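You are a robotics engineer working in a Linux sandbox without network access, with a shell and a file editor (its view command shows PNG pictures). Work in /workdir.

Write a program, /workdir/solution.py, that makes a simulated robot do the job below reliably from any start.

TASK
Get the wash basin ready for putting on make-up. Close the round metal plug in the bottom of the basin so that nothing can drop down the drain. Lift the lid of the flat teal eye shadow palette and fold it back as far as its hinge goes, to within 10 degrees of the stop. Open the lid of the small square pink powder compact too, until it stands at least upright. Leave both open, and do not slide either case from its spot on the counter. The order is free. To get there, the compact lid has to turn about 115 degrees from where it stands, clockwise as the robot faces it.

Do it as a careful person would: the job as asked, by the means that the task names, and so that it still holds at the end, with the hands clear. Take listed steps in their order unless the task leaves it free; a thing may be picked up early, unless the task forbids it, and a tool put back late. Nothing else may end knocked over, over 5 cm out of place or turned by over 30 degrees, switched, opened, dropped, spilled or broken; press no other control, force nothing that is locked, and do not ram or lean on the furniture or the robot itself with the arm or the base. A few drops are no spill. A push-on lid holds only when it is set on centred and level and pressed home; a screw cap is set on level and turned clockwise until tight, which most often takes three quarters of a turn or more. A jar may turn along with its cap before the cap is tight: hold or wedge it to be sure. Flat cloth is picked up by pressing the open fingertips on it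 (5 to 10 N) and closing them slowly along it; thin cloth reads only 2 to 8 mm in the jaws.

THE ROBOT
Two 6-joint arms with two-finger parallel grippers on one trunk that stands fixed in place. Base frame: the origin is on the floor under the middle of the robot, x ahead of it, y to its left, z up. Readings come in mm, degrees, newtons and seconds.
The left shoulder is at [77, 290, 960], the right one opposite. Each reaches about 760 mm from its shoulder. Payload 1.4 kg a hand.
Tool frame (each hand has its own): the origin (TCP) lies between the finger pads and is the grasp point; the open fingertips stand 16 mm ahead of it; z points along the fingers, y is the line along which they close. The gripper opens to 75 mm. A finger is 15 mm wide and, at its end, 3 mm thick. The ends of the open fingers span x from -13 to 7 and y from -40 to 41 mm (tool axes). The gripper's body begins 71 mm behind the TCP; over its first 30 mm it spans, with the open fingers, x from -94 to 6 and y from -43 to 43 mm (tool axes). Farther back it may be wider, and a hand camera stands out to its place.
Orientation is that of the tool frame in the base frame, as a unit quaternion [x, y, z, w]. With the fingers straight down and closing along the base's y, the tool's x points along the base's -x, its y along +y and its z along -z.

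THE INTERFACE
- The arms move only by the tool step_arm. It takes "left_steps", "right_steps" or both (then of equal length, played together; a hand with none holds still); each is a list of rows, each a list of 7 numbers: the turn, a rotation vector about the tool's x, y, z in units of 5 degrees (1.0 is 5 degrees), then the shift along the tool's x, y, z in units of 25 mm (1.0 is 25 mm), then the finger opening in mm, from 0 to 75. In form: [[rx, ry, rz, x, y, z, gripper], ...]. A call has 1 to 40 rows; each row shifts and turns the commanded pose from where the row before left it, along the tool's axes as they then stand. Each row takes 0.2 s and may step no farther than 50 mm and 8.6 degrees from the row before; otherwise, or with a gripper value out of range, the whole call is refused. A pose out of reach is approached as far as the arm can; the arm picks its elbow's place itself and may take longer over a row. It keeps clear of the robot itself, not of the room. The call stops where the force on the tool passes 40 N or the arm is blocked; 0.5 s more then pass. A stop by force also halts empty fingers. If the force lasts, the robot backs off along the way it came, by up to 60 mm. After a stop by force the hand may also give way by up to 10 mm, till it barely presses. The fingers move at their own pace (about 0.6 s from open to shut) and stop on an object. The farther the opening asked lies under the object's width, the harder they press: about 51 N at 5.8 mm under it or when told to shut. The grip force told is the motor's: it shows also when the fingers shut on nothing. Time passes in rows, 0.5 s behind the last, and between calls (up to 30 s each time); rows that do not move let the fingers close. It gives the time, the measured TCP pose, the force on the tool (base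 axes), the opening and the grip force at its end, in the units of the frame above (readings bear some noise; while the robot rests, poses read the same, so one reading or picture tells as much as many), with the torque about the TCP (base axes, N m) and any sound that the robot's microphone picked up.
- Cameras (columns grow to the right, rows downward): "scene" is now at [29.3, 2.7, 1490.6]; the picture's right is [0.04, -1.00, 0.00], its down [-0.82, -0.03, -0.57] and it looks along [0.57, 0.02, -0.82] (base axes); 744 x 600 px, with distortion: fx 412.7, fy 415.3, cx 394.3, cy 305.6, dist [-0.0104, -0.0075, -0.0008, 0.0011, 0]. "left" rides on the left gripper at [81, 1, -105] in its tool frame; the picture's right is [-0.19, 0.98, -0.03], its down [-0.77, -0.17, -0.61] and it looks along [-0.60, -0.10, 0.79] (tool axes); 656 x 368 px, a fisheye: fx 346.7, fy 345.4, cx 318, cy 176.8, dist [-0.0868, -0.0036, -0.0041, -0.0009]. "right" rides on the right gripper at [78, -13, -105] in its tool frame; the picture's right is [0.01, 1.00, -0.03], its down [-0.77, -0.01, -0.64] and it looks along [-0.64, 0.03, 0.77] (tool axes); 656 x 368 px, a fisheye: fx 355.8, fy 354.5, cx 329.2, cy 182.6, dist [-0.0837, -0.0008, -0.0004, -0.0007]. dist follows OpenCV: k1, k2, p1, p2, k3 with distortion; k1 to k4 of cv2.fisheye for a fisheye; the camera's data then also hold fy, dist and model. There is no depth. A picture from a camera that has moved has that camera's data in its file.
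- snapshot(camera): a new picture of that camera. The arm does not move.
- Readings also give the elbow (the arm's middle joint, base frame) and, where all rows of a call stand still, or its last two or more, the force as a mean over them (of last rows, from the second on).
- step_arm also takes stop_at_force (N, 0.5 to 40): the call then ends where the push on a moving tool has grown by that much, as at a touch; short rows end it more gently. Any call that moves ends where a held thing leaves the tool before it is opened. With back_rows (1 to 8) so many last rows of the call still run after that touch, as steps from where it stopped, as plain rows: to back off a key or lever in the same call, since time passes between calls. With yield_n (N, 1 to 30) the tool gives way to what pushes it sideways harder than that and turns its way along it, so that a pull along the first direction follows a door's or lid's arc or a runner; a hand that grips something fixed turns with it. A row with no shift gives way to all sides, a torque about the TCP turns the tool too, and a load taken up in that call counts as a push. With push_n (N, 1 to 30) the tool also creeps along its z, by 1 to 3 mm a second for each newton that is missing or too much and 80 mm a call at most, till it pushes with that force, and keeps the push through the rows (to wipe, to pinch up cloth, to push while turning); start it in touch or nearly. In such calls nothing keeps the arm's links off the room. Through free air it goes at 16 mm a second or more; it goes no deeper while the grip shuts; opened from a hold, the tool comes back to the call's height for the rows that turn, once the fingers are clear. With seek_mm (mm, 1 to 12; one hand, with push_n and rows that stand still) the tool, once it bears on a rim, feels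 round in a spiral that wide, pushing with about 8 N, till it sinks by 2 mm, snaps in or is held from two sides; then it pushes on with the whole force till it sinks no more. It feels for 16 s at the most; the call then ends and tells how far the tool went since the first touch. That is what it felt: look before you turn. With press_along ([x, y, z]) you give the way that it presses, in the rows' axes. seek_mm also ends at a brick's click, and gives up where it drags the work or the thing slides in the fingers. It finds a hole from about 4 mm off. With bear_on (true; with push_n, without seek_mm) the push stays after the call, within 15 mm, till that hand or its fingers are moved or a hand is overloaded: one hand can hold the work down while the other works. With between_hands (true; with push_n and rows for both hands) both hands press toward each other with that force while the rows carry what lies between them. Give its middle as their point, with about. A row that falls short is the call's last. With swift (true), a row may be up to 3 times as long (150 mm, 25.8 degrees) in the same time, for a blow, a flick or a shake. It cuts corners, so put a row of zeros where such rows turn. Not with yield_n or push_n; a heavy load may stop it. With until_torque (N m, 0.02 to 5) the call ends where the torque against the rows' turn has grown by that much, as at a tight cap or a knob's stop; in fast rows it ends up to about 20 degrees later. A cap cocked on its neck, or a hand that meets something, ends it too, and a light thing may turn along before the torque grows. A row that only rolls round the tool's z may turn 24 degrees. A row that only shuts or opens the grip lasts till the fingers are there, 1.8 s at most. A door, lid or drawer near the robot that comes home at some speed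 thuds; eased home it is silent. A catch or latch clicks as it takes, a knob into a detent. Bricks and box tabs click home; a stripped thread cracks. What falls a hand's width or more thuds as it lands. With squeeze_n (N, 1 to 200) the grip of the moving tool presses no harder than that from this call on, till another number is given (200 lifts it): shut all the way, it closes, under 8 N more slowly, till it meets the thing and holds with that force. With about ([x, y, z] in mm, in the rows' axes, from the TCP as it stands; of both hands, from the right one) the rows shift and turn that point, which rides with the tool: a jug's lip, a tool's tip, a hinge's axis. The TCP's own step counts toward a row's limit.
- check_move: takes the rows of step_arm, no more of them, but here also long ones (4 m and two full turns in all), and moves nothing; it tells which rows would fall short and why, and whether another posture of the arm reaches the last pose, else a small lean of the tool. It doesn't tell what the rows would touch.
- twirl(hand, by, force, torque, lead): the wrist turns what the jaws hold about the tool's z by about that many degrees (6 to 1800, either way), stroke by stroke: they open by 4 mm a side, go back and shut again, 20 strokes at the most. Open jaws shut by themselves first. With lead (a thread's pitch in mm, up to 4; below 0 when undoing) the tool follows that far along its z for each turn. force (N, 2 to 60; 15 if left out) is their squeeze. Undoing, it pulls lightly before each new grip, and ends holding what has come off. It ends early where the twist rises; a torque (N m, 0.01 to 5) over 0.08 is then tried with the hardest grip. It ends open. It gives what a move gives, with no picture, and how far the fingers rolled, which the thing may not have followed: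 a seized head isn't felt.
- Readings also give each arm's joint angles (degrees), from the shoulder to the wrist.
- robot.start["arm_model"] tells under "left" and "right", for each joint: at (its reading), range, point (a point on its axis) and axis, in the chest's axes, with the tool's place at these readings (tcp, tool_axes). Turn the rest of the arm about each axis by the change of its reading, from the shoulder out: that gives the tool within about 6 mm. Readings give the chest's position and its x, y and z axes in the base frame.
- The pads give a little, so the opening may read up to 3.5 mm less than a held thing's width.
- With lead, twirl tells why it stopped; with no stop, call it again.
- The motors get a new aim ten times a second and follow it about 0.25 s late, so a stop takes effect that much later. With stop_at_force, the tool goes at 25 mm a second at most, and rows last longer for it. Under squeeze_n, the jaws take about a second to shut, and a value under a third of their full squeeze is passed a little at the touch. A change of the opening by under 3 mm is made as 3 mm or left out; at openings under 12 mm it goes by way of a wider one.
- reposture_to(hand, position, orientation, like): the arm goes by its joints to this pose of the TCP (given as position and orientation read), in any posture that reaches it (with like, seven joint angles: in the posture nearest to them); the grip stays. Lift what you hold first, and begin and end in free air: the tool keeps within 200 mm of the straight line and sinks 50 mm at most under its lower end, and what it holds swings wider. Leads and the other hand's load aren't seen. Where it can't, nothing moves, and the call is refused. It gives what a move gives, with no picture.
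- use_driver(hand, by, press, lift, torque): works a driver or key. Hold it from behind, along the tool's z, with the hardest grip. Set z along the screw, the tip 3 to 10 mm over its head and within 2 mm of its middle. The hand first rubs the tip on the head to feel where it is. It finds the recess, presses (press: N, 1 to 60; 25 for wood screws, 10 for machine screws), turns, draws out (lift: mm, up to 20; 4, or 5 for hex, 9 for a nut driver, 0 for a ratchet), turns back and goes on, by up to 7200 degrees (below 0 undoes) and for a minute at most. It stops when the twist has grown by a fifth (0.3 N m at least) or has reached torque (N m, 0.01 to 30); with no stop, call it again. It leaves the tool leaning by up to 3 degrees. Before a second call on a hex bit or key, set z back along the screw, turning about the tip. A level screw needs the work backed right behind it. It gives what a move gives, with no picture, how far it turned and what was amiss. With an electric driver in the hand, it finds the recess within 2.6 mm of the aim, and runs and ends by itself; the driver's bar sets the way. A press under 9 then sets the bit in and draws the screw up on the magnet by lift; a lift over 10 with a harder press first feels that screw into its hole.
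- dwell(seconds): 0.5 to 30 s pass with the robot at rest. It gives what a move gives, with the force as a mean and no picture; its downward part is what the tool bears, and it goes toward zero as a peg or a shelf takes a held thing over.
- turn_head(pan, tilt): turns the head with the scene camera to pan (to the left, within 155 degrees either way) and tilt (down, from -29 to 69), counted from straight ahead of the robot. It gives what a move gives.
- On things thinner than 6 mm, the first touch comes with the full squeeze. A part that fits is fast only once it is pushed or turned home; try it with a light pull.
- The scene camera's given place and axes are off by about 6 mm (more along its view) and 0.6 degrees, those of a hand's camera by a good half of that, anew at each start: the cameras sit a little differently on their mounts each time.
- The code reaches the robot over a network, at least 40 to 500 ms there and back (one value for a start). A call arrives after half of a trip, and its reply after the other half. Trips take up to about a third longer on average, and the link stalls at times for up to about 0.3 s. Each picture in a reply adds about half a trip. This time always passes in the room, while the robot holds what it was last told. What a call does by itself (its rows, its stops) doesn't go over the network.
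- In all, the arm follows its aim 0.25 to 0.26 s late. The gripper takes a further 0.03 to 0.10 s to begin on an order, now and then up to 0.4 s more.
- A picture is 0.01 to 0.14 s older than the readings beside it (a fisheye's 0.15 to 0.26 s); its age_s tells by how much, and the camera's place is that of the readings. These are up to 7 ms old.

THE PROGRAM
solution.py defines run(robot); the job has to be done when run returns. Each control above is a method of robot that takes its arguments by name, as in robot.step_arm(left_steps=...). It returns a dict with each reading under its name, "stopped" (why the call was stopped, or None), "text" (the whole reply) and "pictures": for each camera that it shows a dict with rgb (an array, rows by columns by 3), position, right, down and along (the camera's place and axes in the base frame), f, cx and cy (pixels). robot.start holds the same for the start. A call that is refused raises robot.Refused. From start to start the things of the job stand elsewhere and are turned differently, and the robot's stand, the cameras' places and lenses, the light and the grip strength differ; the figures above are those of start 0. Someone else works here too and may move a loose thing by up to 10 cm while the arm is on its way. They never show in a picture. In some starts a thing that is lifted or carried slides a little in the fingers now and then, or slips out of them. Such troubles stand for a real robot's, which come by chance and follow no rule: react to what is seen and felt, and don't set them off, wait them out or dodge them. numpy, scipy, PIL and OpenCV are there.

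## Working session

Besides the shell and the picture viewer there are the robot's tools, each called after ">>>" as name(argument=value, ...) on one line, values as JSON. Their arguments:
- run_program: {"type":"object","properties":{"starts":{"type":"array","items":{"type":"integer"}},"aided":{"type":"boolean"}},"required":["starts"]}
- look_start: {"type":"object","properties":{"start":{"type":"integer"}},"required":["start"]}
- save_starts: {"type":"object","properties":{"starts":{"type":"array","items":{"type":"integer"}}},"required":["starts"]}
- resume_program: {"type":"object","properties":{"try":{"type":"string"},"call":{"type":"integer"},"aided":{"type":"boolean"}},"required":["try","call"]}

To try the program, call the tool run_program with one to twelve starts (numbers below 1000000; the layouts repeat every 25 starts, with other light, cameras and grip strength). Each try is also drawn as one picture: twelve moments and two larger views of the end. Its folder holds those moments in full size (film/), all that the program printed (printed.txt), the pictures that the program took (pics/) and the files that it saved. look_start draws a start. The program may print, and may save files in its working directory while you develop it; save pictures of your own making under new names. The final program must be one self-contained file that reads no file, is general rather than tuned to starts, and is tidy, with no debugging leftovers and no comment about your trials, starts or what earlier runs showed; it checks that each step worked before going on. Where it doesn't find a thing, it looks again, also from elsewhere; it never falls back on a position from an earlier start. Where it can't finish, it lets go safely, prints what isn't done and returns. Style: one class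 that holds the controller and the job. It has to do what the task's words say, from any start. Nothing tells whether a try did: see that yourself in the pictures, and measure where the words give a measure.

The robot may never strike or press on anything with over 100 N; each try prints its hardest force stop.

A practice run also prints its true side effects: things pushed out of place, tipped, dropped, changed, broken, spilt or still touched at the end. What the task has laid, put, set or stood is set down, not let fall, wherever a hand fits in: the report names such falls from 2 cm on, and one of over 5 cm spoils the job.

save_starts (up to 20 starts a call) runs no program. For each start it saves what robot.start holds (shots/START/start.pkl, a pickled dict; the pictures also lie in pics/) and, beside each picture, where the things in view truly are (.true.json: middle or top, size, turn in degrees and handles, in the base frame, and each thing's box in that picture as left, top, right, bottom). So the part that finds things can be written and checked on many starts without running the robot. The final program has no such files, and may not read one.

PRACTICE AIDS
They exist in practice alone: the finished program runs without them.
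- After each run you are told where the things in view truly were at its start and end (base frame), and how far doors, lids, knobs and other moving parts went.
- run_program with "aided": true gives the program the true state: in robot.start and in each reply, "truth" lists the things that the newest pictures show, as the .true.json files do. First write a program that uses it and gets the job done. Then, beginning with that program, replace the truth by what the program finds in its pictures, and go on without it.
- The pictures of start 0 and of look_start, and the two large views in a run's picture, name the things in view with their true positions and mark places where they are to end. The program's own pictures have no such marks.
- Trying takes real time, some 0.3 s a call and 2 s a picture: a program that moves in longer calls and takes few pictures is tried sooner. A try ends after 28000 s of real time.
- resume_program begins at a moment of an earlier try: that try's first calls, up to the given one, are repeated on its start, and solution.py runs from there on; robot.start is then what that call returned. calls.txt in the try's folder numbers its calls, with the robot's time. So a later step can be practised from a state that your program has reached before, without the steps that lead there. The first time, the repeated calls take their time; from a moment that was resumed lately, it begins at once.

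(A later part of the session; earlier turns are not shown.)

>>> run_program(starts=[381,382,383,384,385,386,387,388,389,390,391,392])

```text
start 381: the program ran to its end; ended at 533 s after 328 calls; force stops 0; side effects: none; picture: runs/138_start381/film.png
truly, at the start (base frame, mm): basin stopper middle [532.0, 342.0, 703.0], slid to 14.0 (shut 0.0, open 14.0); compact lid middle [513.0, 607.0, 817.0], turned to -0.0 degrees (shut 0.0, open 115.0); compact lid middle [438.0, 104.0, 816.0], turned to -0.0 degrees (shut 0.0, open 115.0); powder compact middle [438.0, 104.0, 806.0], turned 75.0 degrees; tip-out tray middle [333.0, 392.0, 667.0], turned to -0.0 degrees (shut 0.0, open 40.0); soap pump middle [605.0, 150.0, 974.0], slid to -0.0 (shut 0.0, open 12.0); soap bottle middle [606.0, 143.0, 877.0], turned -113.0 degrees; eye shadow palette middle [513.0, 606.0, 807.0], turned 173.0 degrees; cold basin tap middle [681.0, 251.0, 849.0], turned to 0.0 degrees (shut 0.0, open 120.0); small rubber duck middle [684.0, 180.0, 1060.0], turned -123.0 degrees; hot basin tap middle [687.0, 361.0, 849.0], turned to 0.0 degrees (shut 0.0, open 120.0); fan switch middle [332.0, 683.0, 1195.0], turned to -0.0 degrees (shut 0.0, open 50.0); drain lift rod middle [701.0, 305.0, 871.0], slid to -0.0 (shut 0.0, open 20.0); bathroom light switch middle [280.0, 686.0, 1205.0], turned to 50.0 degrees (shut 0.0, open 50.0); bath soap box middle [691.0, 113.0, 1057.0], turned -93.0 degrees
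truly, at the end (base frame, mm): basin stopper middle [532.0, 342.0, 689.0], slid to 0.0 (shut 0.0, open 14.0); compact lid middle [512.0, 565.0, 842.0], turned to 114.5 degrees (shut 0.0, open 115.0); compact lid middle [399.0, 113.0, 839.0], turned to 114.9 degrees (shut 0.0, open 115.0); toothbrush middle [717.0, 215.0, 1132.0], turned -3.0 degrees; small rubber duck middle [684.0, 180.0, 1060.0], turned -123.0 degrees
truly, parts that move: basin stopper slides from 0 (shut) to 14 (open) mm: 14 at the start, 0 to 14 on the way, 0 at the end; compact lid turns from 0 (shut) to 115 (open) degrees: -0 at the start, -0 to -0 on the way, -0 at the end; compact lid turns from 0 (shut) to 115 (open) degrees: -0 at the start, -0 to -0 on the way, -0 at the end; tip-out tray turns from 0 (shut) to 40 (open) degrees: -0 at the start, -0 to -0 on the way, -0 at the end; soap pump slides from 0 (shut) to 12 (open) mm: -0 at the start, -0 to -0 on the way, -0 at the end; cold basin tap turns from 0 (shut) to 120 (open) degrees: 0 at the start, 0 to 0 on the way, 0 at the end; hot basin tap turns from 0 (shut) to 120 (open) degrees: 0 at the start, 0 to 0 on the way, 0 at the end; fan switch turns from 0 (shut) to 50 (open) degrees: -0 at the start, -0 to -0 on the way, -0 at the end

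start 382: the program ran to its end; ended at 597 s after 349 calls; force stops 0; side effects: none; picture: runs/138_start382/film.png
truly, at the start (base frame, mm): basin stopper middle [560.0, -61.0, 693.0], slid to 14.0 (shut 0.0, open 14.0); compact lid middle [650.0, 217.0, 804.0], turned to -0.0 degrees (shut 0.0, open 115.0); compact lid middle [348.0, -160.0, 806.0], turned to -0.0 degrees (shut 0.0, open 115.0); soap pump middle [432.0, -236.0, 964.0], slid to -0.0 (shut 0.0, open 12.0); powder compact middle [348.0, -159.0, 796.0], turned 37.0 degrees; soap bottle middle [426.0, -241.0, 867.0], turned -171.0 degrees; bath soap box middle [496.0, -332.0, 1047.0], turned -141.0 degrees; small rubber duck middle [541.0, -282.0, 1050.0], turned -171.0 degrees; cold basin tap middle [591.0, -232.0, 839.0], turned to 0.0 degrees (shut 0.0, open 120.0); toothbrush middle [589.0, -283.0, 1122.0], turned -51.0 degrees; drain lift rod middle [645.0, -211.0, 861.0], slid to -0.0 (shut 0.0, open 20.0); hot basin tap middle [677.0, -163.0, 839.0], turned to 0.0 degrees (shut 0.0, open 120.0); tip-out tray middle [464.0, 121.0, 657.0], turned to -0.0 degrees (shut 0.0, open 40.0); sprayer trigger middle [213.0, -440.0, 677.0], turned to -0.0 degrees (shut 0.0, open 9.0)
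truly, at the end (base frame, mm): basin stopper middle [560.0, -61.0, 679.0], slid to 0.0 (shut 0.0, open 14.0); compact lid middle [659.0, 162.0, 830.0], turned to 115.0 degrees (shut 0.0, open 115.0); compact lid middle [326.0, -132.0, 826.0], turned to 115.0 degrees (shut 0.0, open 115.0); toothbrush middle [589.0, -283.0, 1122.0], turned -51.0 degrees; bath soap box middle [496.0, -332.0, 1047.0], turned -141.0 degrees; bathroom light switch middle [647.0, 357.0, 1195.0], turned to 50.0 degrees (shut 0.0, open 50.0); small rubber duck middle [541.0, -282.0, 1050.0], turned -171.0 degrees; fan switch middle [680.0, 316.0, 1185.0], turned to -0.0 degrees (shut 0.0, open 50.0); right mirror door middle [460.0, -305.0, 1720.0], slid to 0.0 (shut 0.0, open 225.0); soap pump middle [432.0, -236.0, 964.0], slid to -0.0 (shut 0.0, open 12.0)
truly, parts that move: basin stopper slides from 0 (shut) to 14 (open) mm: 14 at the start, -0 to 14 on the way, 0 at the end; compact lid turns from 0 (shut) to 115 (open) degrees: -0 at the start, -0 to -0 on the way, -0 at the end; compact lid turns from 0 (shut) to 115 (open) degrees: -0 at the start, -0 to -0 on the way, -0 at the end; soap pump slides from 0 (shut) to 12 (open) mm: -0 at the start, -0 to -0 on the way, -0 at the end; cold basin tap turns from 0 (shut) to 120 (open) degrees: 0 at the start, 0 to 0 on the way, 0 at the end; drain lift rod slides from 0 (shut) to 20 (open) mm: -0 at the start, -0 to 20 on the way, 20 at the end; hot basin tap turns from 0 (shut) to 120 (open) degrees: 0 at the start, 0 to 0 on the way, 0 at the end; tip-out tray turns from 0 (shut) to 40 (open) degrees: -0 at the start, -0 to -0 on the way, -0 at the end
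Trying again, as the right hand has missed the palette.

start 383: the program ran to its end; ended at 460 s after 298 calls; force stops 0; side effects: none; picture: runs/138_start383/film.png
truly, at the start (base frame, mm): basin stopper middle [593.0, -1.0, 706.0], slid to 14.0 (shut 0.0, open 14.0); compact lid middle [683.0, 240.0, 819.0], turned to -0.0 degrees (shut 0.0, open 115.0); compact lid middle [432.0, -170.0, 819.0], turned to -0.0 degrees (shut 0.0, open 115.0); powder compact middle [432.0, -170.0, 809.0], turned -41.0 degrees; soap pump middle [557.0, -199.0, 977.0], slid to -0.0 (shut 0.0, open 12.0); soap bottle middle [553.0, -205.0, 880.0], turned -156.0 degrees; bath soap box middle [589.0, -280.0, 1060.0], turned -129.0 degrees; small rubber duck middle [623.0, -221.0, 1063.0], turned -159.0 degrees; cold basin tap middle [661.0, -162.0, 852.0], turned to 0.0 degrees (shut 0.0, open 120.0); toothbrush middle [669.0, -212.0, 1135.0], turned -39.0 degrees; tip-out tray middle [460.0, 156.0, 670.0], turned to -0.0 degrees (shut 0.0, open 40.0); sprayer trigger middle [337.0, -446.0, 690.0], turned to -0.0 degrees (shut 0.0, open 9.0); hot basin tap middle [730.0, -76.0, 852.0], turned to 0.0 degrees (shut 0.0, open 120.0); bidet sprayer middle [370.0, -460.0, 670.0], turned 141.0 degrees
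truly, at the end (base frame, mm): basin stopper middle [593.0, -1.0, 692.0], slid to -0.0 (shut 0.0, open 14.0); compact lid middle [664.0, 288.0, 843.0], turned to 115.0 degrees (shut 0.0, open 115.0); compact lid middle [467.0, -138.0, 840.0], turned to 114.9 degrees (shut 0.0, open 115.0); toothbrush middle [669.0, -212.0, 1135.0], turned -39.0 degrees; bath soap box middle [589.0, -280.0, 1060.0], turned -129.0 degrees; bathroom light switch middle [588.0, 426.0, 1208.0], turned to 50.0 degrees (shut 0.0, open 50.0); small rubber duck middle [623.0, -221.0, 1063.0], turned -159.0 degrees; fan switch middle [629.0, 393.0, 1199.0], turned to -0.0 degrees (shut 0.0, open 50.0); soap pump middle [557.0, -199.0, 977.0], slid to -0.0 (shut 0.0, open 12.0); right mirror door middle [548.0, -261.0, 1733.0], slid to 0.0 (shut 0.0, open 225.0)
truly, parts that move: basin stopper slides from 0 (shut) to 14 (open) mm: 14 at the start, -0 to 14 on the way, -0 at the end; compact lid turns from 0 (shut) to 115 (open) degrees: -0 at the start, -0 to -0 on the way, -0 at the end; compact lid turns from 0 (shut) to 115 (open) degrees: -0 at the start, -0 to -0 on the way, -0 at the end; soap pump slides from 0 (shut) to 12 (open) mm: -0 at the start, -0 to -0 on the way, -0 at the end; cold basin tap turns from 0 (shut) to 120 (open) degrees: 0 at the start, 0 to 0 on the way, 0 at the end; tip-out tray turns from 0 (shut) to 40 (open) degrees: -0 at the start, -0 to -0 on the way, -0 at the end; sprayer trigger turns from 0 (shut) to 9 (open) degrees: -0 at the start, -0 to -0 on the way, -0 at the end; hot basin tap turns from 0 (shut) to 120 (open) degrees: 0 at the start, 0 to 0 on the way, 0 at the end

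start 384: the program ran to its end; ended at 498 s after 311 calls; force stops 0; side effects: none; picture: runs/138_start384/film.png
truly, at the start (base frame, mm): basin stopper middle [623.0, -96.0, 701.0], slid to 14.0 (shut 0.0, open 14.0); compact lid middle [729.0, 208.0, 814.0], turned to -0.0 degrees (shut 0.0, open 115.0); compact lid middle [380.0, -108.0, 814.0], turned to -0.0 degrees (shut 0.0, open 115.0); bath soap box middle [562.0, -368.0, 1056.0], turned -141.0 degrees; soap pump middle [540.0, -289.0, 973.0], slid to -0.0 (shut 0.0, open 12.0); powder compact middle [380.0, -108.0, 804.0], turned -58.0 degrees; framed picture middle [148.0, -729.0, 923.0], turned -141.0 degrees; body lotion bottle middle [108.0, -666.0, 842.0], turned -153.0 degrees; sprayer trigger middle [280.0, -479.0, 685.0], turned to -0.0 degrees (shut 0.0, open 9.0); soap bottle middle [535.0, -296.0, 876.0], turned -154.0 degrees; bidet sprayer middle [310.0, -500.0, 665.0], turned 129.0 degrees; flush lever middle [156.0, -475.0, 685.0], turned to -0.0 degrees (shut 0.0, open 32.0); small rubber duck middle [607.0, -317.0, 1059.0], turned -171.0 degrees; tip-out tray middle [525.0, 85.0, 665.0], turned to -0.0 degrees (shut 0.0, open 40.0); tank lid middle [93.0, -674.0, 740.0], turned 129.0 degrees; toothbrush middle [654.0, -318.0, 1131.0], turned -51.0 degrees
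truly, at the end (base frame, mm): basin stopper middle [623.0, -96.0, 687.0], slid to 0.0 (shut 0.0, open 14.0); compact lid middle [694.0, 250.0, 841.0], turned to 115.0 degrees (shut 0.0, open 115.0); compact lid middle [419.0, -86.0, 836.0], turned to 114.9 degrees (shut 0.0, open 115.0); toothbrush middle [654.0, -318.0, 1131.0], turned -51.0 degrees; bath soap box middle [562.0, -368.0, 1056.0], turned -141.0 degrees; bathroom light switch middle [706.0, 323.0, 1203.0], turned to 50.0 degrees (shut 0.0, open 50.0); small rubber duck middle [607.0, -317.0, 1059.0], turned -171.0 degrees; right mirror door middle [526.0, -341.0, 1729.0], slid to 0.0 (shut 0.0, open 225.0); fan switch middle [739.0, 282.0, 1194.0], turned to -0.0 degrees (shut 0.0, open 50.0)
truly, parts that move: basin stopper slides from 0 (shut) to 14 (open) mm: 14 at the start, -0 to 14 on the way, 0 at the end; compact lid turns from 0 (shut) to 115 (open) degrees: -0 at the start, -0 to -0 on the way, -0 at the end; compact lid turns from 0 (shut) to 115 (open) degrees: -0 at the start, -0 to -0 on the way, -0 at the end; soap pump slides from 0 (shut) to 12 (open) mm: -0 at the start, -0 to -0 on the way, -0 at the end; sprayer trigger turns from 0 (shut) to 9 (open) degrees: -0 at the start, -0 to -0 on the way, -0 at the end; flush lever turns from 0 (shut) to 32 (open) degrees: -0 at the start, -0 to -0 on the way, -0 at the end; tip-out tray turns from 0 (shut) to 40 (open) degrees: -0 at the start, -0 to -0 on the way, -0 at the end; bathroom light switch turns from 0 (shut) to 50 (open) degrees: 50 at the start, 50 to 50 on the way, 50 at the end

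start 385: the program ran to its end; ended at 528 s after 331 calls; force stops 0; side effects: none; picture: runs/138_start385/film.png
truly, at the start (base frame, mm): basin stopper middle [619.0, -71.0, 708.0], slid to 14.0 (shut 0.0, open 14.0); compact lid middle [701.0, 201.0, 820.0], turned to -0.0 degrees (shut 0.0, open 115.0); compact lid middle [364.0, -104.0, 820.0], turned to -0.0 degrees (shut 0.0, open 115.0); body lotion bottle middle [144.0, -675.0, 849.0], turned -149.0 degrees; framed picture middle [189.0, -736.0, 930.0], turned -137.0 degrees; sprayer trigger middle [303.0, -477.0, 692.0], turned to -0.0 degrees (shut 0.0, open 9.0); powder compact middle [364.0, -105.0, 811.0], turned -133.0 degrees; flush lever middle [179.0, -481.0, 692.0], turned to -0.0 degrees (shut 0.0, open 32.0); bidet sprayer middle [334.0, -495.0, 672.0], turned 133.0 degrees; bath soap box middle [576.0, -346.0, 1062.0], turned -137.0 degrees; tank lid middle [129.0, -685.0, 746.0], turned 133.0 degrees; soap pump middle [589.0, -266.0, 980.0], slid to -0.0 (shut 0.0, open 12.0); tip-out tray middle [508.0, 103.0, 672.0], turned to -0.0 degrees (shut 0.0, open 40.0); soap bottle middle [583.0, -270.0, 882.0], turned -173.0 degrees; small rubber duck middle [617.0, -292.0, 1066.0], turned -167.0 degrees; eye shadow palette middle [701.0, 200.0, 811.0], turned -164.0 degrees
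truly, at the end (base frame, mm): basin stopper middle [619.0, -71.0, 694.0], slid to 0.0 (shut 0.0, open 14.0); compact lid middle [722.0, 149.0, 847.0], turned to 114.9 degrees (shut 0.0, open 115.0); compact lid middle [395.0, -135.0, 843.0], turned to 106.8 degrees (shut 0.0, open 115.0); bathroom light switch middle [672.0, 353.0, 1210.0], turned to 50.0 degrees (shut 0.0, open 50.0); fan switch middle [708.0, 315.0, 1201.0], turned to -0.0 degrees (shut 0.0, open 50.0); toothbrush middle [665.0, -290.0, 1137.0], turned -47.0 degrees; bath soap box middle [576.0, -346.0, 1062.0], turned -137.0 degrees; right mirror door middle [538.0, -322.0, 1735.0], slid to 0.0 (shut 0.0, open 225.0); small rubber duck middle [617.0, -292.0, 1066.0], turned -167.0 degrees
truly, parts that move: basin stopper slides from 0 (shut) to 14 (open) mm: 14 at the start, -0 to 14 on the way, 0 at the end; compact lid turns from 0 (shut) to 115 (open) degrees: -0 at the start, -0 to -0 on the way, -0 at the end; compact lid turns from 0 (shut) to 115 (open) degrees: -0 at the start, -0 to -0 on the way, -0 at the end; sprayer trigger turns from 0 (shut) to 9 (open) degrees: -0 at the start, -0 to -0 on the way, -0 at the end; flush lever turns from 0 (shut) to 32 (open) degrees: -0 at the start, -0 to -0 on the way, -0 at the end; soap pump slides from 0 (shut) to 12 (open) mm: -0 at the start, -0 to -0 on the way, -0 at the end; tip-out tray turns from 0 (shut) to 40 (open) degrees: -0 at the start, -0 to -0 on the way, -0 at the end; bathroom light switch turns from 0 (shut) to 50 (open) degrees: 50 at the start, 50 to 50 on the way, 50 at the end
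Trying again, as the left hand has missed the compact.

start 386: the program ran to its end; ended at 574 s after 333 calls; force stops 0; side effects: none; picture: runs/138_start386/film.png
truly, at the start (base frame, mm): basin stopper middle [495.0, 409.0, 706.0], slid to 14.0 (shut 0.0, open 14.0); compact lid middle [454.0, 684.0, 819.0], turned to -0.0 degrees (shut 0.0, open 115.0); compact lid middle [473.0, 177.0, 818.0], turned to -0.0 degrees (shut 0.0, open 115.0); bathroom light switch middle [208.0, 725.0, 1208.0], turned to 50.0 degrees (shut 0.0, open 50.0); fan switch middle [260.0, 728.0, 1199.0], turned to -0.0 degrees (shut 0.0, open 50.0); powder compact middle [473.0, 176.0, 809.0], turned 108.0 degrees; tip-out tray middle [291.0, 438.0, 670.0], turned to -0.0 degrees (shut 0.0, open 40.0); eye shadow palette middle [454.0, 684.0, 810.0], turned 161.0 degrees; soap pump middle [631.0, 218.0, 978.0], slid to -0.0 (shut 0.0, open 12.0); soap bottle middle [632.0, 211.0, 880.0], turned -118.0 degrees; bath soap box middle [677.0, 198.0, 1060.0], turned -87.0 degrees; flush lever middle [522.0, -191.0, 690.0], turned to -0.0 degrees (shut 0.0, open 32.0)
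truly, at the end (base frame, mm): basin stopper middle [495.0, 409.0, 692.0], slid to 0.0 (shut 0.0, open 14.0); compact lid middle [434.0, 638.0, 847.0], turned to 115.0 degrees (shut 0.0, open 115.0); compact lid middle [439.0, 167.0, 836.0], turned to 115.0 degrees (shut 0.0, open 115.0); toothbrush middle [692.0, 302.0, 1135.0], turned 3.0 degrees; small rubber duck middle [663.0, 265.0, 1064.0], turned -117.0 degrees
truly, parts that move: basin stopper slides from 0 (shut) to 14 (open) mm: 14 at the start, -0 to 14 on the way, 0 at the end; compact lid turns from 0 (shut) to 115 (open) degrees: -0 at the start, -0 to -0 on the way, -0 at the end; compact lid turns from 0 (shut) to 115 (open) degrees: -0 at the start, -0 to -0 on the way, -0 at the end; bathroom light switch turns from 0 (shut) to 50 (open) degrees: 50 at the start, 50 to 50 on the way, 50 at the end; fan switch turns from 0 (shut) to 50 (open) degrees: -0 at the start, -0 to -0 on the way, -0 at the end; tip-out tray turns from 0 (shut) to 40 (open) degrees: -0 at the start, -0 to -0 on the way, -0 at the end; soap pump slides from 0 (shut) to 12 (open) mm: -0 at the start, -0 to -0 on the way, -0 at the end; flush lever turns from 0 (shut) to 32 (open) degrees: -0 at the start, -0 to -0 on the way, -0 at the end

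start 387: the program ran to its end; ended at 509 s after 308 calls; force stops 0; side effects: none; picture: runs/138_start387/film.png
truly, at the start (base frame, mm): basin stopper middle [627.0, -5.0, 702.0], slid to 14.0 (shut 0.0, open 14.0); compact lid middle [675.0, 276.0, 815.0], turned to -0.0 degrees (shut 0.0, open 115.0); compact lid middle [433.0, -132.0, 814.0], turned to -0.0 degrees (shut 0.0, open 115.0); powder compact middle [434.0, -132.0, 805.0], turned -71.0 degrees; tip-out tray middle [494.0, 152.0, 666.0], turned to -0.0 degrees (shut 0.0, open 40.0); eye shadow palette middle [675.0, 276.0, 805.0], turned 27.0 degrees; soap pump middle [600.0, -232.0, 974.0], slid to -0.0 (shut 0.0, open 12.0); soap bottle middle [593.0, -235.0, 877.0], turned 174.0 degrees; bathroom light switch middle [623.0, 422.0, 1204.0], turned to 50.0 degrees (shut 0.0, open 50.0); fan switch middle [664.0, 389.0, 1195.0], turned to -0.0 degrees (shut 0.0, open 50.0); bath soap box middle [623.0, -284.0, 1057.0], turned -129.0 degrees; small rubber duck middle [656.0, -225.0, 1060.0], turned -159.0 degrees
truly, at the end (base frame, mm): basin stopper middle [627.0, -5.0, 688.0], slid to -0.0 (shut 0.0, open 14.0); compact lid middle [650.0, 326.0, 843.0], turned to 112.2 degrees (shut 0.0, open 115.0); compact lid middle [469.0, -107.0, 834.0], turned to 115.0 degrees (shut 0.0, open 115.0); bath soap box middle [623.0, -284.0, 1057.0], turned -129.0 degrees; toothbrush middle [703.0, -216.0, 1132.0], turned -39.0 degrees; bathroom light switch middle [623.0, 422.0, 1204.0], turned to 50.0 degrees (shut 0.0, open 50.0); small rubber duck middle [656.0, -225.0, 1060.0], turned -159.0 degrees; fan switch middle [664.0, 389.0, 1195.0], turned to -0.0 degrees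 (shut 0.0, open 50.0)
truly, parts that move: basin stopper slides from 0 (shut) to 14 (open) mm: 14 at the start, -0 to 14 on the way, -0 at the end; compact lid turns from 0 (shut) to 115 (open) degrees: -0 at the start, -0 to -0 on the way, -0 at the end; compact lid turns from 0 (shut) to 115 (open) degrees: -0 at the start, -0 to -0 on the way, -0 at the end; tip-out tray turns from 0 (shut) to 40 (open) degrees: -0 at the start, -0 to -0 on the way, -0 at the end; soap pump slides from 0 (shut) to 12 (open) mm: -0 at the start, -0 to -0 on the way, -0 at the end; bathroom light switch turns from 0 (shut) to 50 (open) degrees: 50 at the start, 50 to 50 on the way, 50 at the end; fan switch turns from 0 (shut) to 50 (open) degrees: -0 at the start, -0 to -0 on the way, -0 at the end; compact lid turns from 0 (shut) to 115 (open) degrees: -0 at the start, -0 to -0 on the way, -0 at the end

start 388: the program ran to its end; ended at 707 s after 386 calls; force stops 0; side effects: none; picture: runs/138_start388/film.png
truly, at the start (base frame, mm): basin stopper middle [592.0, -40.0, 704.0], slid to 14.0 (shut 0.0, open 14.0); compact lid middle [680.0, 247.0, 817.0], turned to -0.0 degrees (shut 0.0, open 115.0); compact lid middle [363.0, -113.0, 816.0], turned to -0.0 degrees (shut 0.0, open 115.0); framed picture middle [162.0, -705.0, 923.0], turned -137.0 degrees; body lotion bottle middle [98.0, -615.0, 842.0], turned -101.0 degrees; sprayer trigger middle [276.0, -446.0, 688.0], turned to -0.0 degrees (shut 0.0, open 9.0); bidet sprayer middle [308.0, -464.0, 668.0], turned 133.0 degrees; bath soap box middle [549.0, -316.0, 1058.0], turned -137.0 degrees; flush lever middle [153.0, -450.0, 688.0], turned to -0.0 degrees (shut 0.0, open 32.0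); soap pump middle [542.0, -268.0, 976.0], slid to -0.0 (shut 0.0, open 12.0); soap bottle middle [542.0, -275.0, 878.0], turned -123.0 degrees; tank lid middle [103.0, -654.0, 741.0], turned 133.0 degrees; small rubber duck middle [591.0, -261.0, 1062.0], turned -167.0 degrees; powder compact middle [364.0, -113.0, 807.0], turned -132.0 degrees; tip-out tray middle [481.0, 134.0, 668.0], turned to -0.0 degrees (shut 0.0, open 40.0); toothbrush middle [638.0, -259.0, 1133.0], turned -47.0 degrees
truly, at the end (base frame, mm): basin stopper middle [592.0, -40.0, 690.0], slid to 0.0 (shut 0.0, open 14.0); compact lid middle [639.0, 208.0, 845.0], turned to 115.0 degrees (shut 0.0, open 115.0); compact lid middle [395.0, -141.0, 837.0], turned to 115.0 degrees (shut 0.0, open 115.0); bathroom light switch middle [645.0, 384.0, 1206.0], turned to 50.0 degrees (shut 0.0, open 50.0); fan switch middle [681.0, 346.0, 1197.0], turned to -0.0 degrees (shut 0.0, open 50.0); toothbrush middle [638.0, -259.0, 1133.0], turned -47.0 degrees; right mirror door middle [512.0, -291.0, 1731.0], slid to 0.0 (shut 0.0, open 225.0); bath soap box middle [549.0, -316.0, 1058.0], turned -137.0 degrees; small rubber duck middle [591.0, -261.0, 1062.0], turned -167.0 degrees
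truly, parts that move: basin stopper slides from 0 (shut) to 14 (open) mm: 14 at the start, -0 to 14 on the way, 0 at the end; compact lid turns from 0 (shut) to 115 (open) degrees: -0 at the start, -0 to -0 on the way, -0 at the end; compact lid turns from 0 (shut) to 115 (open) degrees: -0 at the start, -0 to -0 on the way, -0 at the end; sprayer trigger turns from 0 (shut) to 9 (open) degrees: -0 at the start, -0 to -0 on the way, -0 at the end; flush lever turns from 0 (shut) to 32 (open) degrees: -0 at the start, -0 to -0 on the way, -0 at the end; soap pump slides from 0 (shut) to 12 (open) mm: -0 at the start, -0 to -0 on the way, -0 at the end; tip-out tray turns from 0 (shut) to 40 (open) degrees: -0 at the start, -0 to -0 on the way, -0 at the end; bathroom light switch turns from 0 (shut) to 50 (open) degrees: 50 at the start, 50 to 50 on the way, 50 at the end

start 389: the program ran to its end; ended at 692 s after 398 calls; force stops 0; side effects: none; picture: runs/138_start389/film.png
truly, at the start (base frame, mm): basin stopper middle [608.0, -11.0, 712.0], slid to 14.0 (shut 0.0, open 14.0); compact lid middle [405.0, -129.0, 824.0], turned to -0.0 degrees (shut 0.0, open 115.0); powder compact middle [405.0, -129.0, 815.0], turned -165.0 degrees; soap pump middle [551.0, -240.0, 983.0], slid to -0.0 (shut 0.0, open 12.0); soap bottle middle [548.0, -247.0, 886.0], turned -145.0 degrees; tip-out tray middle [487.0, 156.0, 676.0], turned to -0.0 degrees (shut 0.0, open 40.0); bath soap box middle [581.0, -288.0, 1066.0], turned -133.0 degrees; small rubber duck middle [619.0, -232.0, 1069.0], turned -163.0 degrees; cold basin tap middle [662.0, -176.0, 858.0], turned to 0.0 degrees (shut 0.0, open 120.0)
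truly, at the end (base frame, mm): basin stopper middle [608.0, -11.0, 698.0], slid to 0.0 (shut 0.0, open 14.0); compact lid middle [730.0, 189.0, 849.0], turned to 114.8 degrees (shut 0.0, open 115.0); compact lid middle [419.0, -167.0, 845.0], turned to 114.7 degrees (shut 0.0, open 115.0); bathroom light switch middle [637.0, 415.0, 1214.0], turned to 50.0 degrees (shut 0.0, open 50.0); fan switch middle [674.0, 380.0, 1205.0], turned to -0.0 degrees (shut 0.0, open 50.0); toothbrush middle [667.0, -227.0, 1141.0], turned -43.0 degrees; bath soap box middle [581.0, -288.0, 1066.0], turned -133.0 degrees; small rubber duck middle [619.0, -232.0, 1069.0], turned -163.0 degrees; soap pump middle [551.0, -240.0, 983.0], slid to -0.0 (shut 0.0, open 12.0); right mirror door middle [542.0, -266.0, 1739.0], slid to 0.0 (shut 0.0, open 225.0)
truly, parts that move: basin stopper slides from 0 (shut) to 14 (open) mm: 14 at the start, -0 to 14 on the way, 0 at the end; compact lid turns from 0 (shut) to 115 (open) degrees: -0 at the start, -0 to -0 on the way, -0 at the end; soap pump slides from 0 (shut) to 12 (open) mm: -0 at the start, -0 to -0 on the way, -0 at the end; tip-out tray turns from 0 (shut) to 40 (open) degrees: -0 at the start, -0 to -0 on the way, -0 at the end; cold basin tap turns from 0 (shut) to 120 (open) degrees: 0 at the start, 0 to 0 on the way, 0 at the end; bathroom light switch turns from 0 (shut) to 50 (open) degrees: 50 at the start, 50 to 50 on the way, 50 at the end; compact lid turns from 0 (shut) to 115 (open) degrees: -0 at the start, -0 to -0 on the way, -0 at the end; compact lid turns from 0 (shut) to 115 (open) degrees: -0 at the start, -0 to -0 on the way, -0 at the end
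Trying again, as the lid doesn't stand as expected.
Trying again, as the left hand has missed the palette.
Trying again, as the palette has slipped from a hand.

start 390: the program ran to its end; ended at 503 s after 302 calls; force stops 0; side effects: none; picture: runs/138_start390/film.png
truly, at the start (base frame, mm): basin stopper middle [636.0, -109.0, 702.0], slid to 14.0 (shut 0.0, open 14.0); compact lid middle [730.0, 193.0, 814.0], turned to -0.0 degrees (shut 0.0, open 115.0); compact lid middle [369.0, -129.0, 815.0], turned to -0.0 degrees (shut 0.0, open 115.0); body lotion pump middle [141.0, -703.0, 946.0], slid to -0.0 (shut 0.0, open 12.0); sprayer trigger middle [312.0, -508.0, 686.0], turned to -0.0 degrees (shut 0.0, open 9.0); body lotion bottle middle [149.0, -703.0, 841.0], turned -150.0 degrees; flush lever middle [188.0, -510.0, 686.0], turned to -0.0 degrees (shut 0.0, open 32.0); framed picture middle [192.0, -765.0, 921.0], turned -138.0 degrees; bidet sprayer middle [343.0, -527.0, 666.0], turned 132.0 degrees; soap pump middle [549.0, -321.0, 974.0], slid to -0.0 (shut 0.0, open 12.0); soap bottle middle [547.0, -328.0, 876.0], turned -137.0 degrees; powder compact middle [369.0, -129.0, 805.0], turned -3.0 degrees; bath soap box middle [588.0, -384.0, 1056.0], turned -138.0 degrees; tank lid middle [134.0, -712.0, 739.0], turned 132.0 degrees; small rubber duck middle [630.0, -330.0, 1060.0], turned -168.0 degrees; tip-out tray middle [529.0, 67.0, 666.0], turned to -0.0 degrees (shut 0.0, open 40.0)
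truly, at the end (base frame, mm): basin stopper middle [636.0, -109.0, 688.0], slid to 0.0 (shut 0.0, open 14.0); compact lid middle [701.0, 143.0, 840.0], turned to 115.0 degrees (shut 0.0, open 115.0); compact lid middle [373.0, -88.0, 837.0], turned to 115.0 degrees (shut 0.0, open 115.0); bathroom light switch middle [698.0, 313.0, 1204.0], turned to 50.0 degrees (shut 0.0, open 50.0); fan switch middle [733.0, 275.0, 1195.0], turned to -0.0 degrees (shut 0.0, open 50.0); toothbrush middle [678.0, -329.0, 1131.0], turned -48.0 degrees
truly, parts that move: basin stopper slides from 0 (shut) to 14 (open) mm: 14 at the start, -0 to 14 on the way, 0 at the end; compact lid turns from 0 (shut) to 115 (open) degrees: -0 at the start, -0 to -0 on the way, -0 at the end; compact lid turns from 0 (shut) to 115 (open) degrees: -0 at the start, -0 to -0 on the way, -0 at the end; body lotion pump slides from 0 (shut) to 12 (open) mm: -0 at the start, -0 to -0 on the way, -0 at the end; sprayer trigger turns from 0 (shut) to 9 (open) degrees: -0 at the start, -0 to -0 on the way, -0 at the end; flush lever turns from 0 (shut) to 32 (open) degrees: -0 at the start, -0 to -0 on the way, -0 at the end; soap pump slides from 0 (shut) to 12 (open) mm: -0 at the start, -0 to -0 on the way, -0 at the end; tip-out tray turns from 0 (shut) to 40 (open) degrees: -0 at the start, -0 to -0 on the way, -0 at the end

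start 391: the program ran to its end; ended at 619 s after 328 calls; force stops 0; side effects: none; picture: runs/138_start391/film.png
truly, at the start (base frame, mm): basin stopper middle [576.0, -60.0, 710.0], slid to 14.0 (shut 0.0, open 14.0); compact lid middle [758.0, 151.0, 823.0], turned to -0.0 degrees (shut 0.0, open 115.0); compact lid middle [348.0, -149.0, 822.0], turned to -0.0 degrees (shut 0.0, open 115.0); powder compact middle [348.0, -149.0, 813.0], turned -12.0 degrees; soap pump middle [550.0, -286.0, 981.0], slid to -0.0 (shut 0.0, open 12.0); soap bottle middle [543.0, -287.0, 884.0], turned 152.0 degrees; small rubber duck middle [580.0, -281.0, 1067.0], turned -165.0 degrees; bath soap box middle [540.0, -336.0, 1064.0], turned -135.0 degrees; tip-out tray middle [461.0, 111.0, 674.0], turned to -0.0 degrees (shut 0.0, open 40.0); cold basin tap middle [625.0, -227.0, 856.0], turned to 0.0 degrees (shut 0.0, open 120.0); toothbrush middle [628.0, -278.0, 1139.0], turned -45.0 degrees; drain lift rod middle [676.0, -200.0, 878.0], slid to -0.0 (shut 0.0, open 20.0); hot basin tap middle [703.0, -149.0, 856.0], turned to 0.0 degrees (shut 0.0, open 120.0); fan switch middle [656.0, 328.0, 1202.0], turned to -0.0 degrees (shut 0.0, open 50.0)
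truly, at the end (base frame, mm): basin stopper middle [576.0, -60.0, 696.0], slid to 0.0 (shut 0.0, open 14.0); compact lid middle [732.0, 112.0, 850.0], turned to 115.0 degrees (shut 0.0, open 115.0); compact lid middle [358.0, -107.0, 842.0], turned to 115.0 degrees (shut 0.0, open 115.0); bathroom light switch middle [619.0, 365.0, 1212.0], turned to 50.0 degrees (shut 0.0, open 50.0); fan switch middle [656.0, 328.0, 1202.0], turned to -0.0 degrees (shut 0.0, open 50.0); toothbrush middle [628.0, -278.0, 1139.0], turned -45.0 degrees; bath soap box middle [540.0, -336.0, 1064.0], turned -135.0 degrees; small rubber duck middle [580.0, -281.0, 1067.0], turned -165.0 degrees; right mirror door middle [502.0, -313.0, 1737.0], slid to 0.0 (shut 0.0, open 225.0)
truly, parts that move: basin stopper slides from 0 (shut) to 14 (open) mm: 14 at the start, -0 to 14 on the way, 0 at the end; compact lid turns from 0 (shut) to 115 (open) degrees: -0 at the start, -0 to -0 on the way, -0 at the end; compact lid turns from 0 (shut) to 115 (open) degrees: -0 at the start, -0 to -0 on the way, -0 at the end; soap pump slides from 0 (shut) to 12 (open) mm: -0 at the start, -0 to -0 on the way, -0 at the end; tip-out tray turns from 0 (shut) to 40 (open) degrees: -0 at the start, -0 to -0 on the way, -0 at the end; cold basin tap turns from 0 (shut) to 120 (open) degrees: 0 at the start, 0 to 0 on the way, 0 at the end; drain lift rod slides from 0 (shut) to 20 (open) mm: -0 at the start, -0 to 20 on the way, 20 at the end; hot basin tap turns from 0 (shut) to 120 (open) degrees: 0 at the start, 0 to 0 on the way, 0 at the end

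start 392: the program ran to its end; ended at 548 s after 293 calls; force stops 0; side effects: none; picture: runs/138_start392/film.png
truly, at the start (base frame, mm): basin stopper middle [489.0, 391.0, 705.0], slid to 14.0 (shut 0.0, open 14.0); compact lid middle [364.0, 652.0, 817.0], turned to -0.0 degrees (shut 0.0, open 115.0); compact lid middle [334.0, 196.0, 818.0], turned to -0.0 degrees (shut 0.0, open 115.0); powder compact middle [335.0, 196.0, 808.0], turned -96.0 degrees; eye shadow palette middle [364.0, 652.0, 808.0], turned -118.0 degrees; tip-out tray middle [285.0, 423.0, 669.0], turned to -0.0 degrees (shut 0.0, open 40.0); fan switch middle [258.0, 714.0, 1198.0], turned to -0.0 degrees (shut 0.0, open 50.0); bathroom light switch middle [207.0, 712.0, 1207.0], turned to 50.0 degrees (shut 0.0, open 50.0); hot basin tap middle [641.0, 424.0, 851.0], turned to 0.0 degrees (shut 0.0, open 120.0); drain lift rod middle [660.0, 369.0, 874.0], slid to -0.0 (shut 0.0, open 20.0); cold basin tap middle [644.0, 314.0, 851.0], turned to 0.0 degrees (shut 0.0, open 120.0); soap pump middle [639.0, 196.0, 977.0], slid to -0.0 (shut 0.0, open 12.0); small rubber duck middle [654.0, 244.0, 1063.0], turned -118.0 degrees; soap bottle middle [637.0, 188.0, 879.0], turned -131.0 degrees; bath soap box middle [667.0, 177.0, 1059.0], turned -88.0 degrees; flush lever middle [505.0, -209.0, 689.0], turned to -0.0 degrees (shut 0.0, open 32.0)
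truly, at the end (base frame, mm): basin stopper middle [489.0, 391.0, 691.0], slid to 0.0 (shut 0.0, open 14.0); compact lid middle [414.0, 633.0, 845.0], turned to 114.9 degrees (shut 0.0, open 115.0); compact lid middle [378.0, 196.0, 840.0], turned to 114.9 degrees (shut 0.0, open 115.0); toothbrush middle [684.0, 281.0, 1134.0], turned 2.0 degrees; small rubber duck middle [654.0, 244.0, 1063.0], turned -118.0 degrees; bath soap box middle [667.0, 177.0, 1059.0], turned -88.0 degrees
truly, parts that move: basin stopper slides from 0 (shut) to 14 (open) mm: 14 at the start, -0 to 14 on the way, 0 at the end; compact lid turns from 0 (shut) to 115 (open) degrees: -0 at the start, -0 to -0 on the way, -0 at the end; compact lid turns from 0 (shut) to 115 (open) degrees: -0 at the start, -0 to -0 on the way, -0 at the end; tip-out tray turns from 0 (shut) to 40 (open) degrees: -0 at the start, -0 to -0 on the way, -0 at the end; fan switch turns from 0 (shut) to 50 (open) degrees: -0 at the start, -0 to -0 on the way, -0 at the end; bathroom light switch turns from 0 (shut) to 50 (open) degrees: 50 at the start, 50 to 50 on the way, 50 at the end; hot basin tap turns from 0 (shut) to 120 (open) degrees: 0 at the start, 0 to 0 on the way, 0 at the end; drain lift rod slides from 0 (shut) to 20 (open) mm: -0 at the start, -0 to 20 on the way, 20 at the end
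```

```bash
cd /workdir; cp solution.py keep/solution_run138.py; rm -rf keep/src_run138; cp -r src keep/src_run138; md5sum solution.py; for d in runs/138_start*; do echo "$d: $(cat $d/printed.txt | tr '\n' '|')"; done
```

```text
af612c4f17b1ba746cef67aa263c511f  solution.py
runs/138_start381: 
runs/138_start382: Trying again, as the right hand has missed the palette.|
runs/138_start383: 
runs/138_start384: 
runs/138_start385: Trying again, as the left hand has missed the compact.|
runs/138_start386: 
runs/138_start387: 
runs/138_start388: 
runs/138_start389: Trying again, as the lid doesn't stand as expected.|Trying again, as the left hand has missed the palette.|Trying again, as the palette has slipped from a hand.|
runs/138_start390: 
runs/138_start391: 
runs/138_start392: 
```

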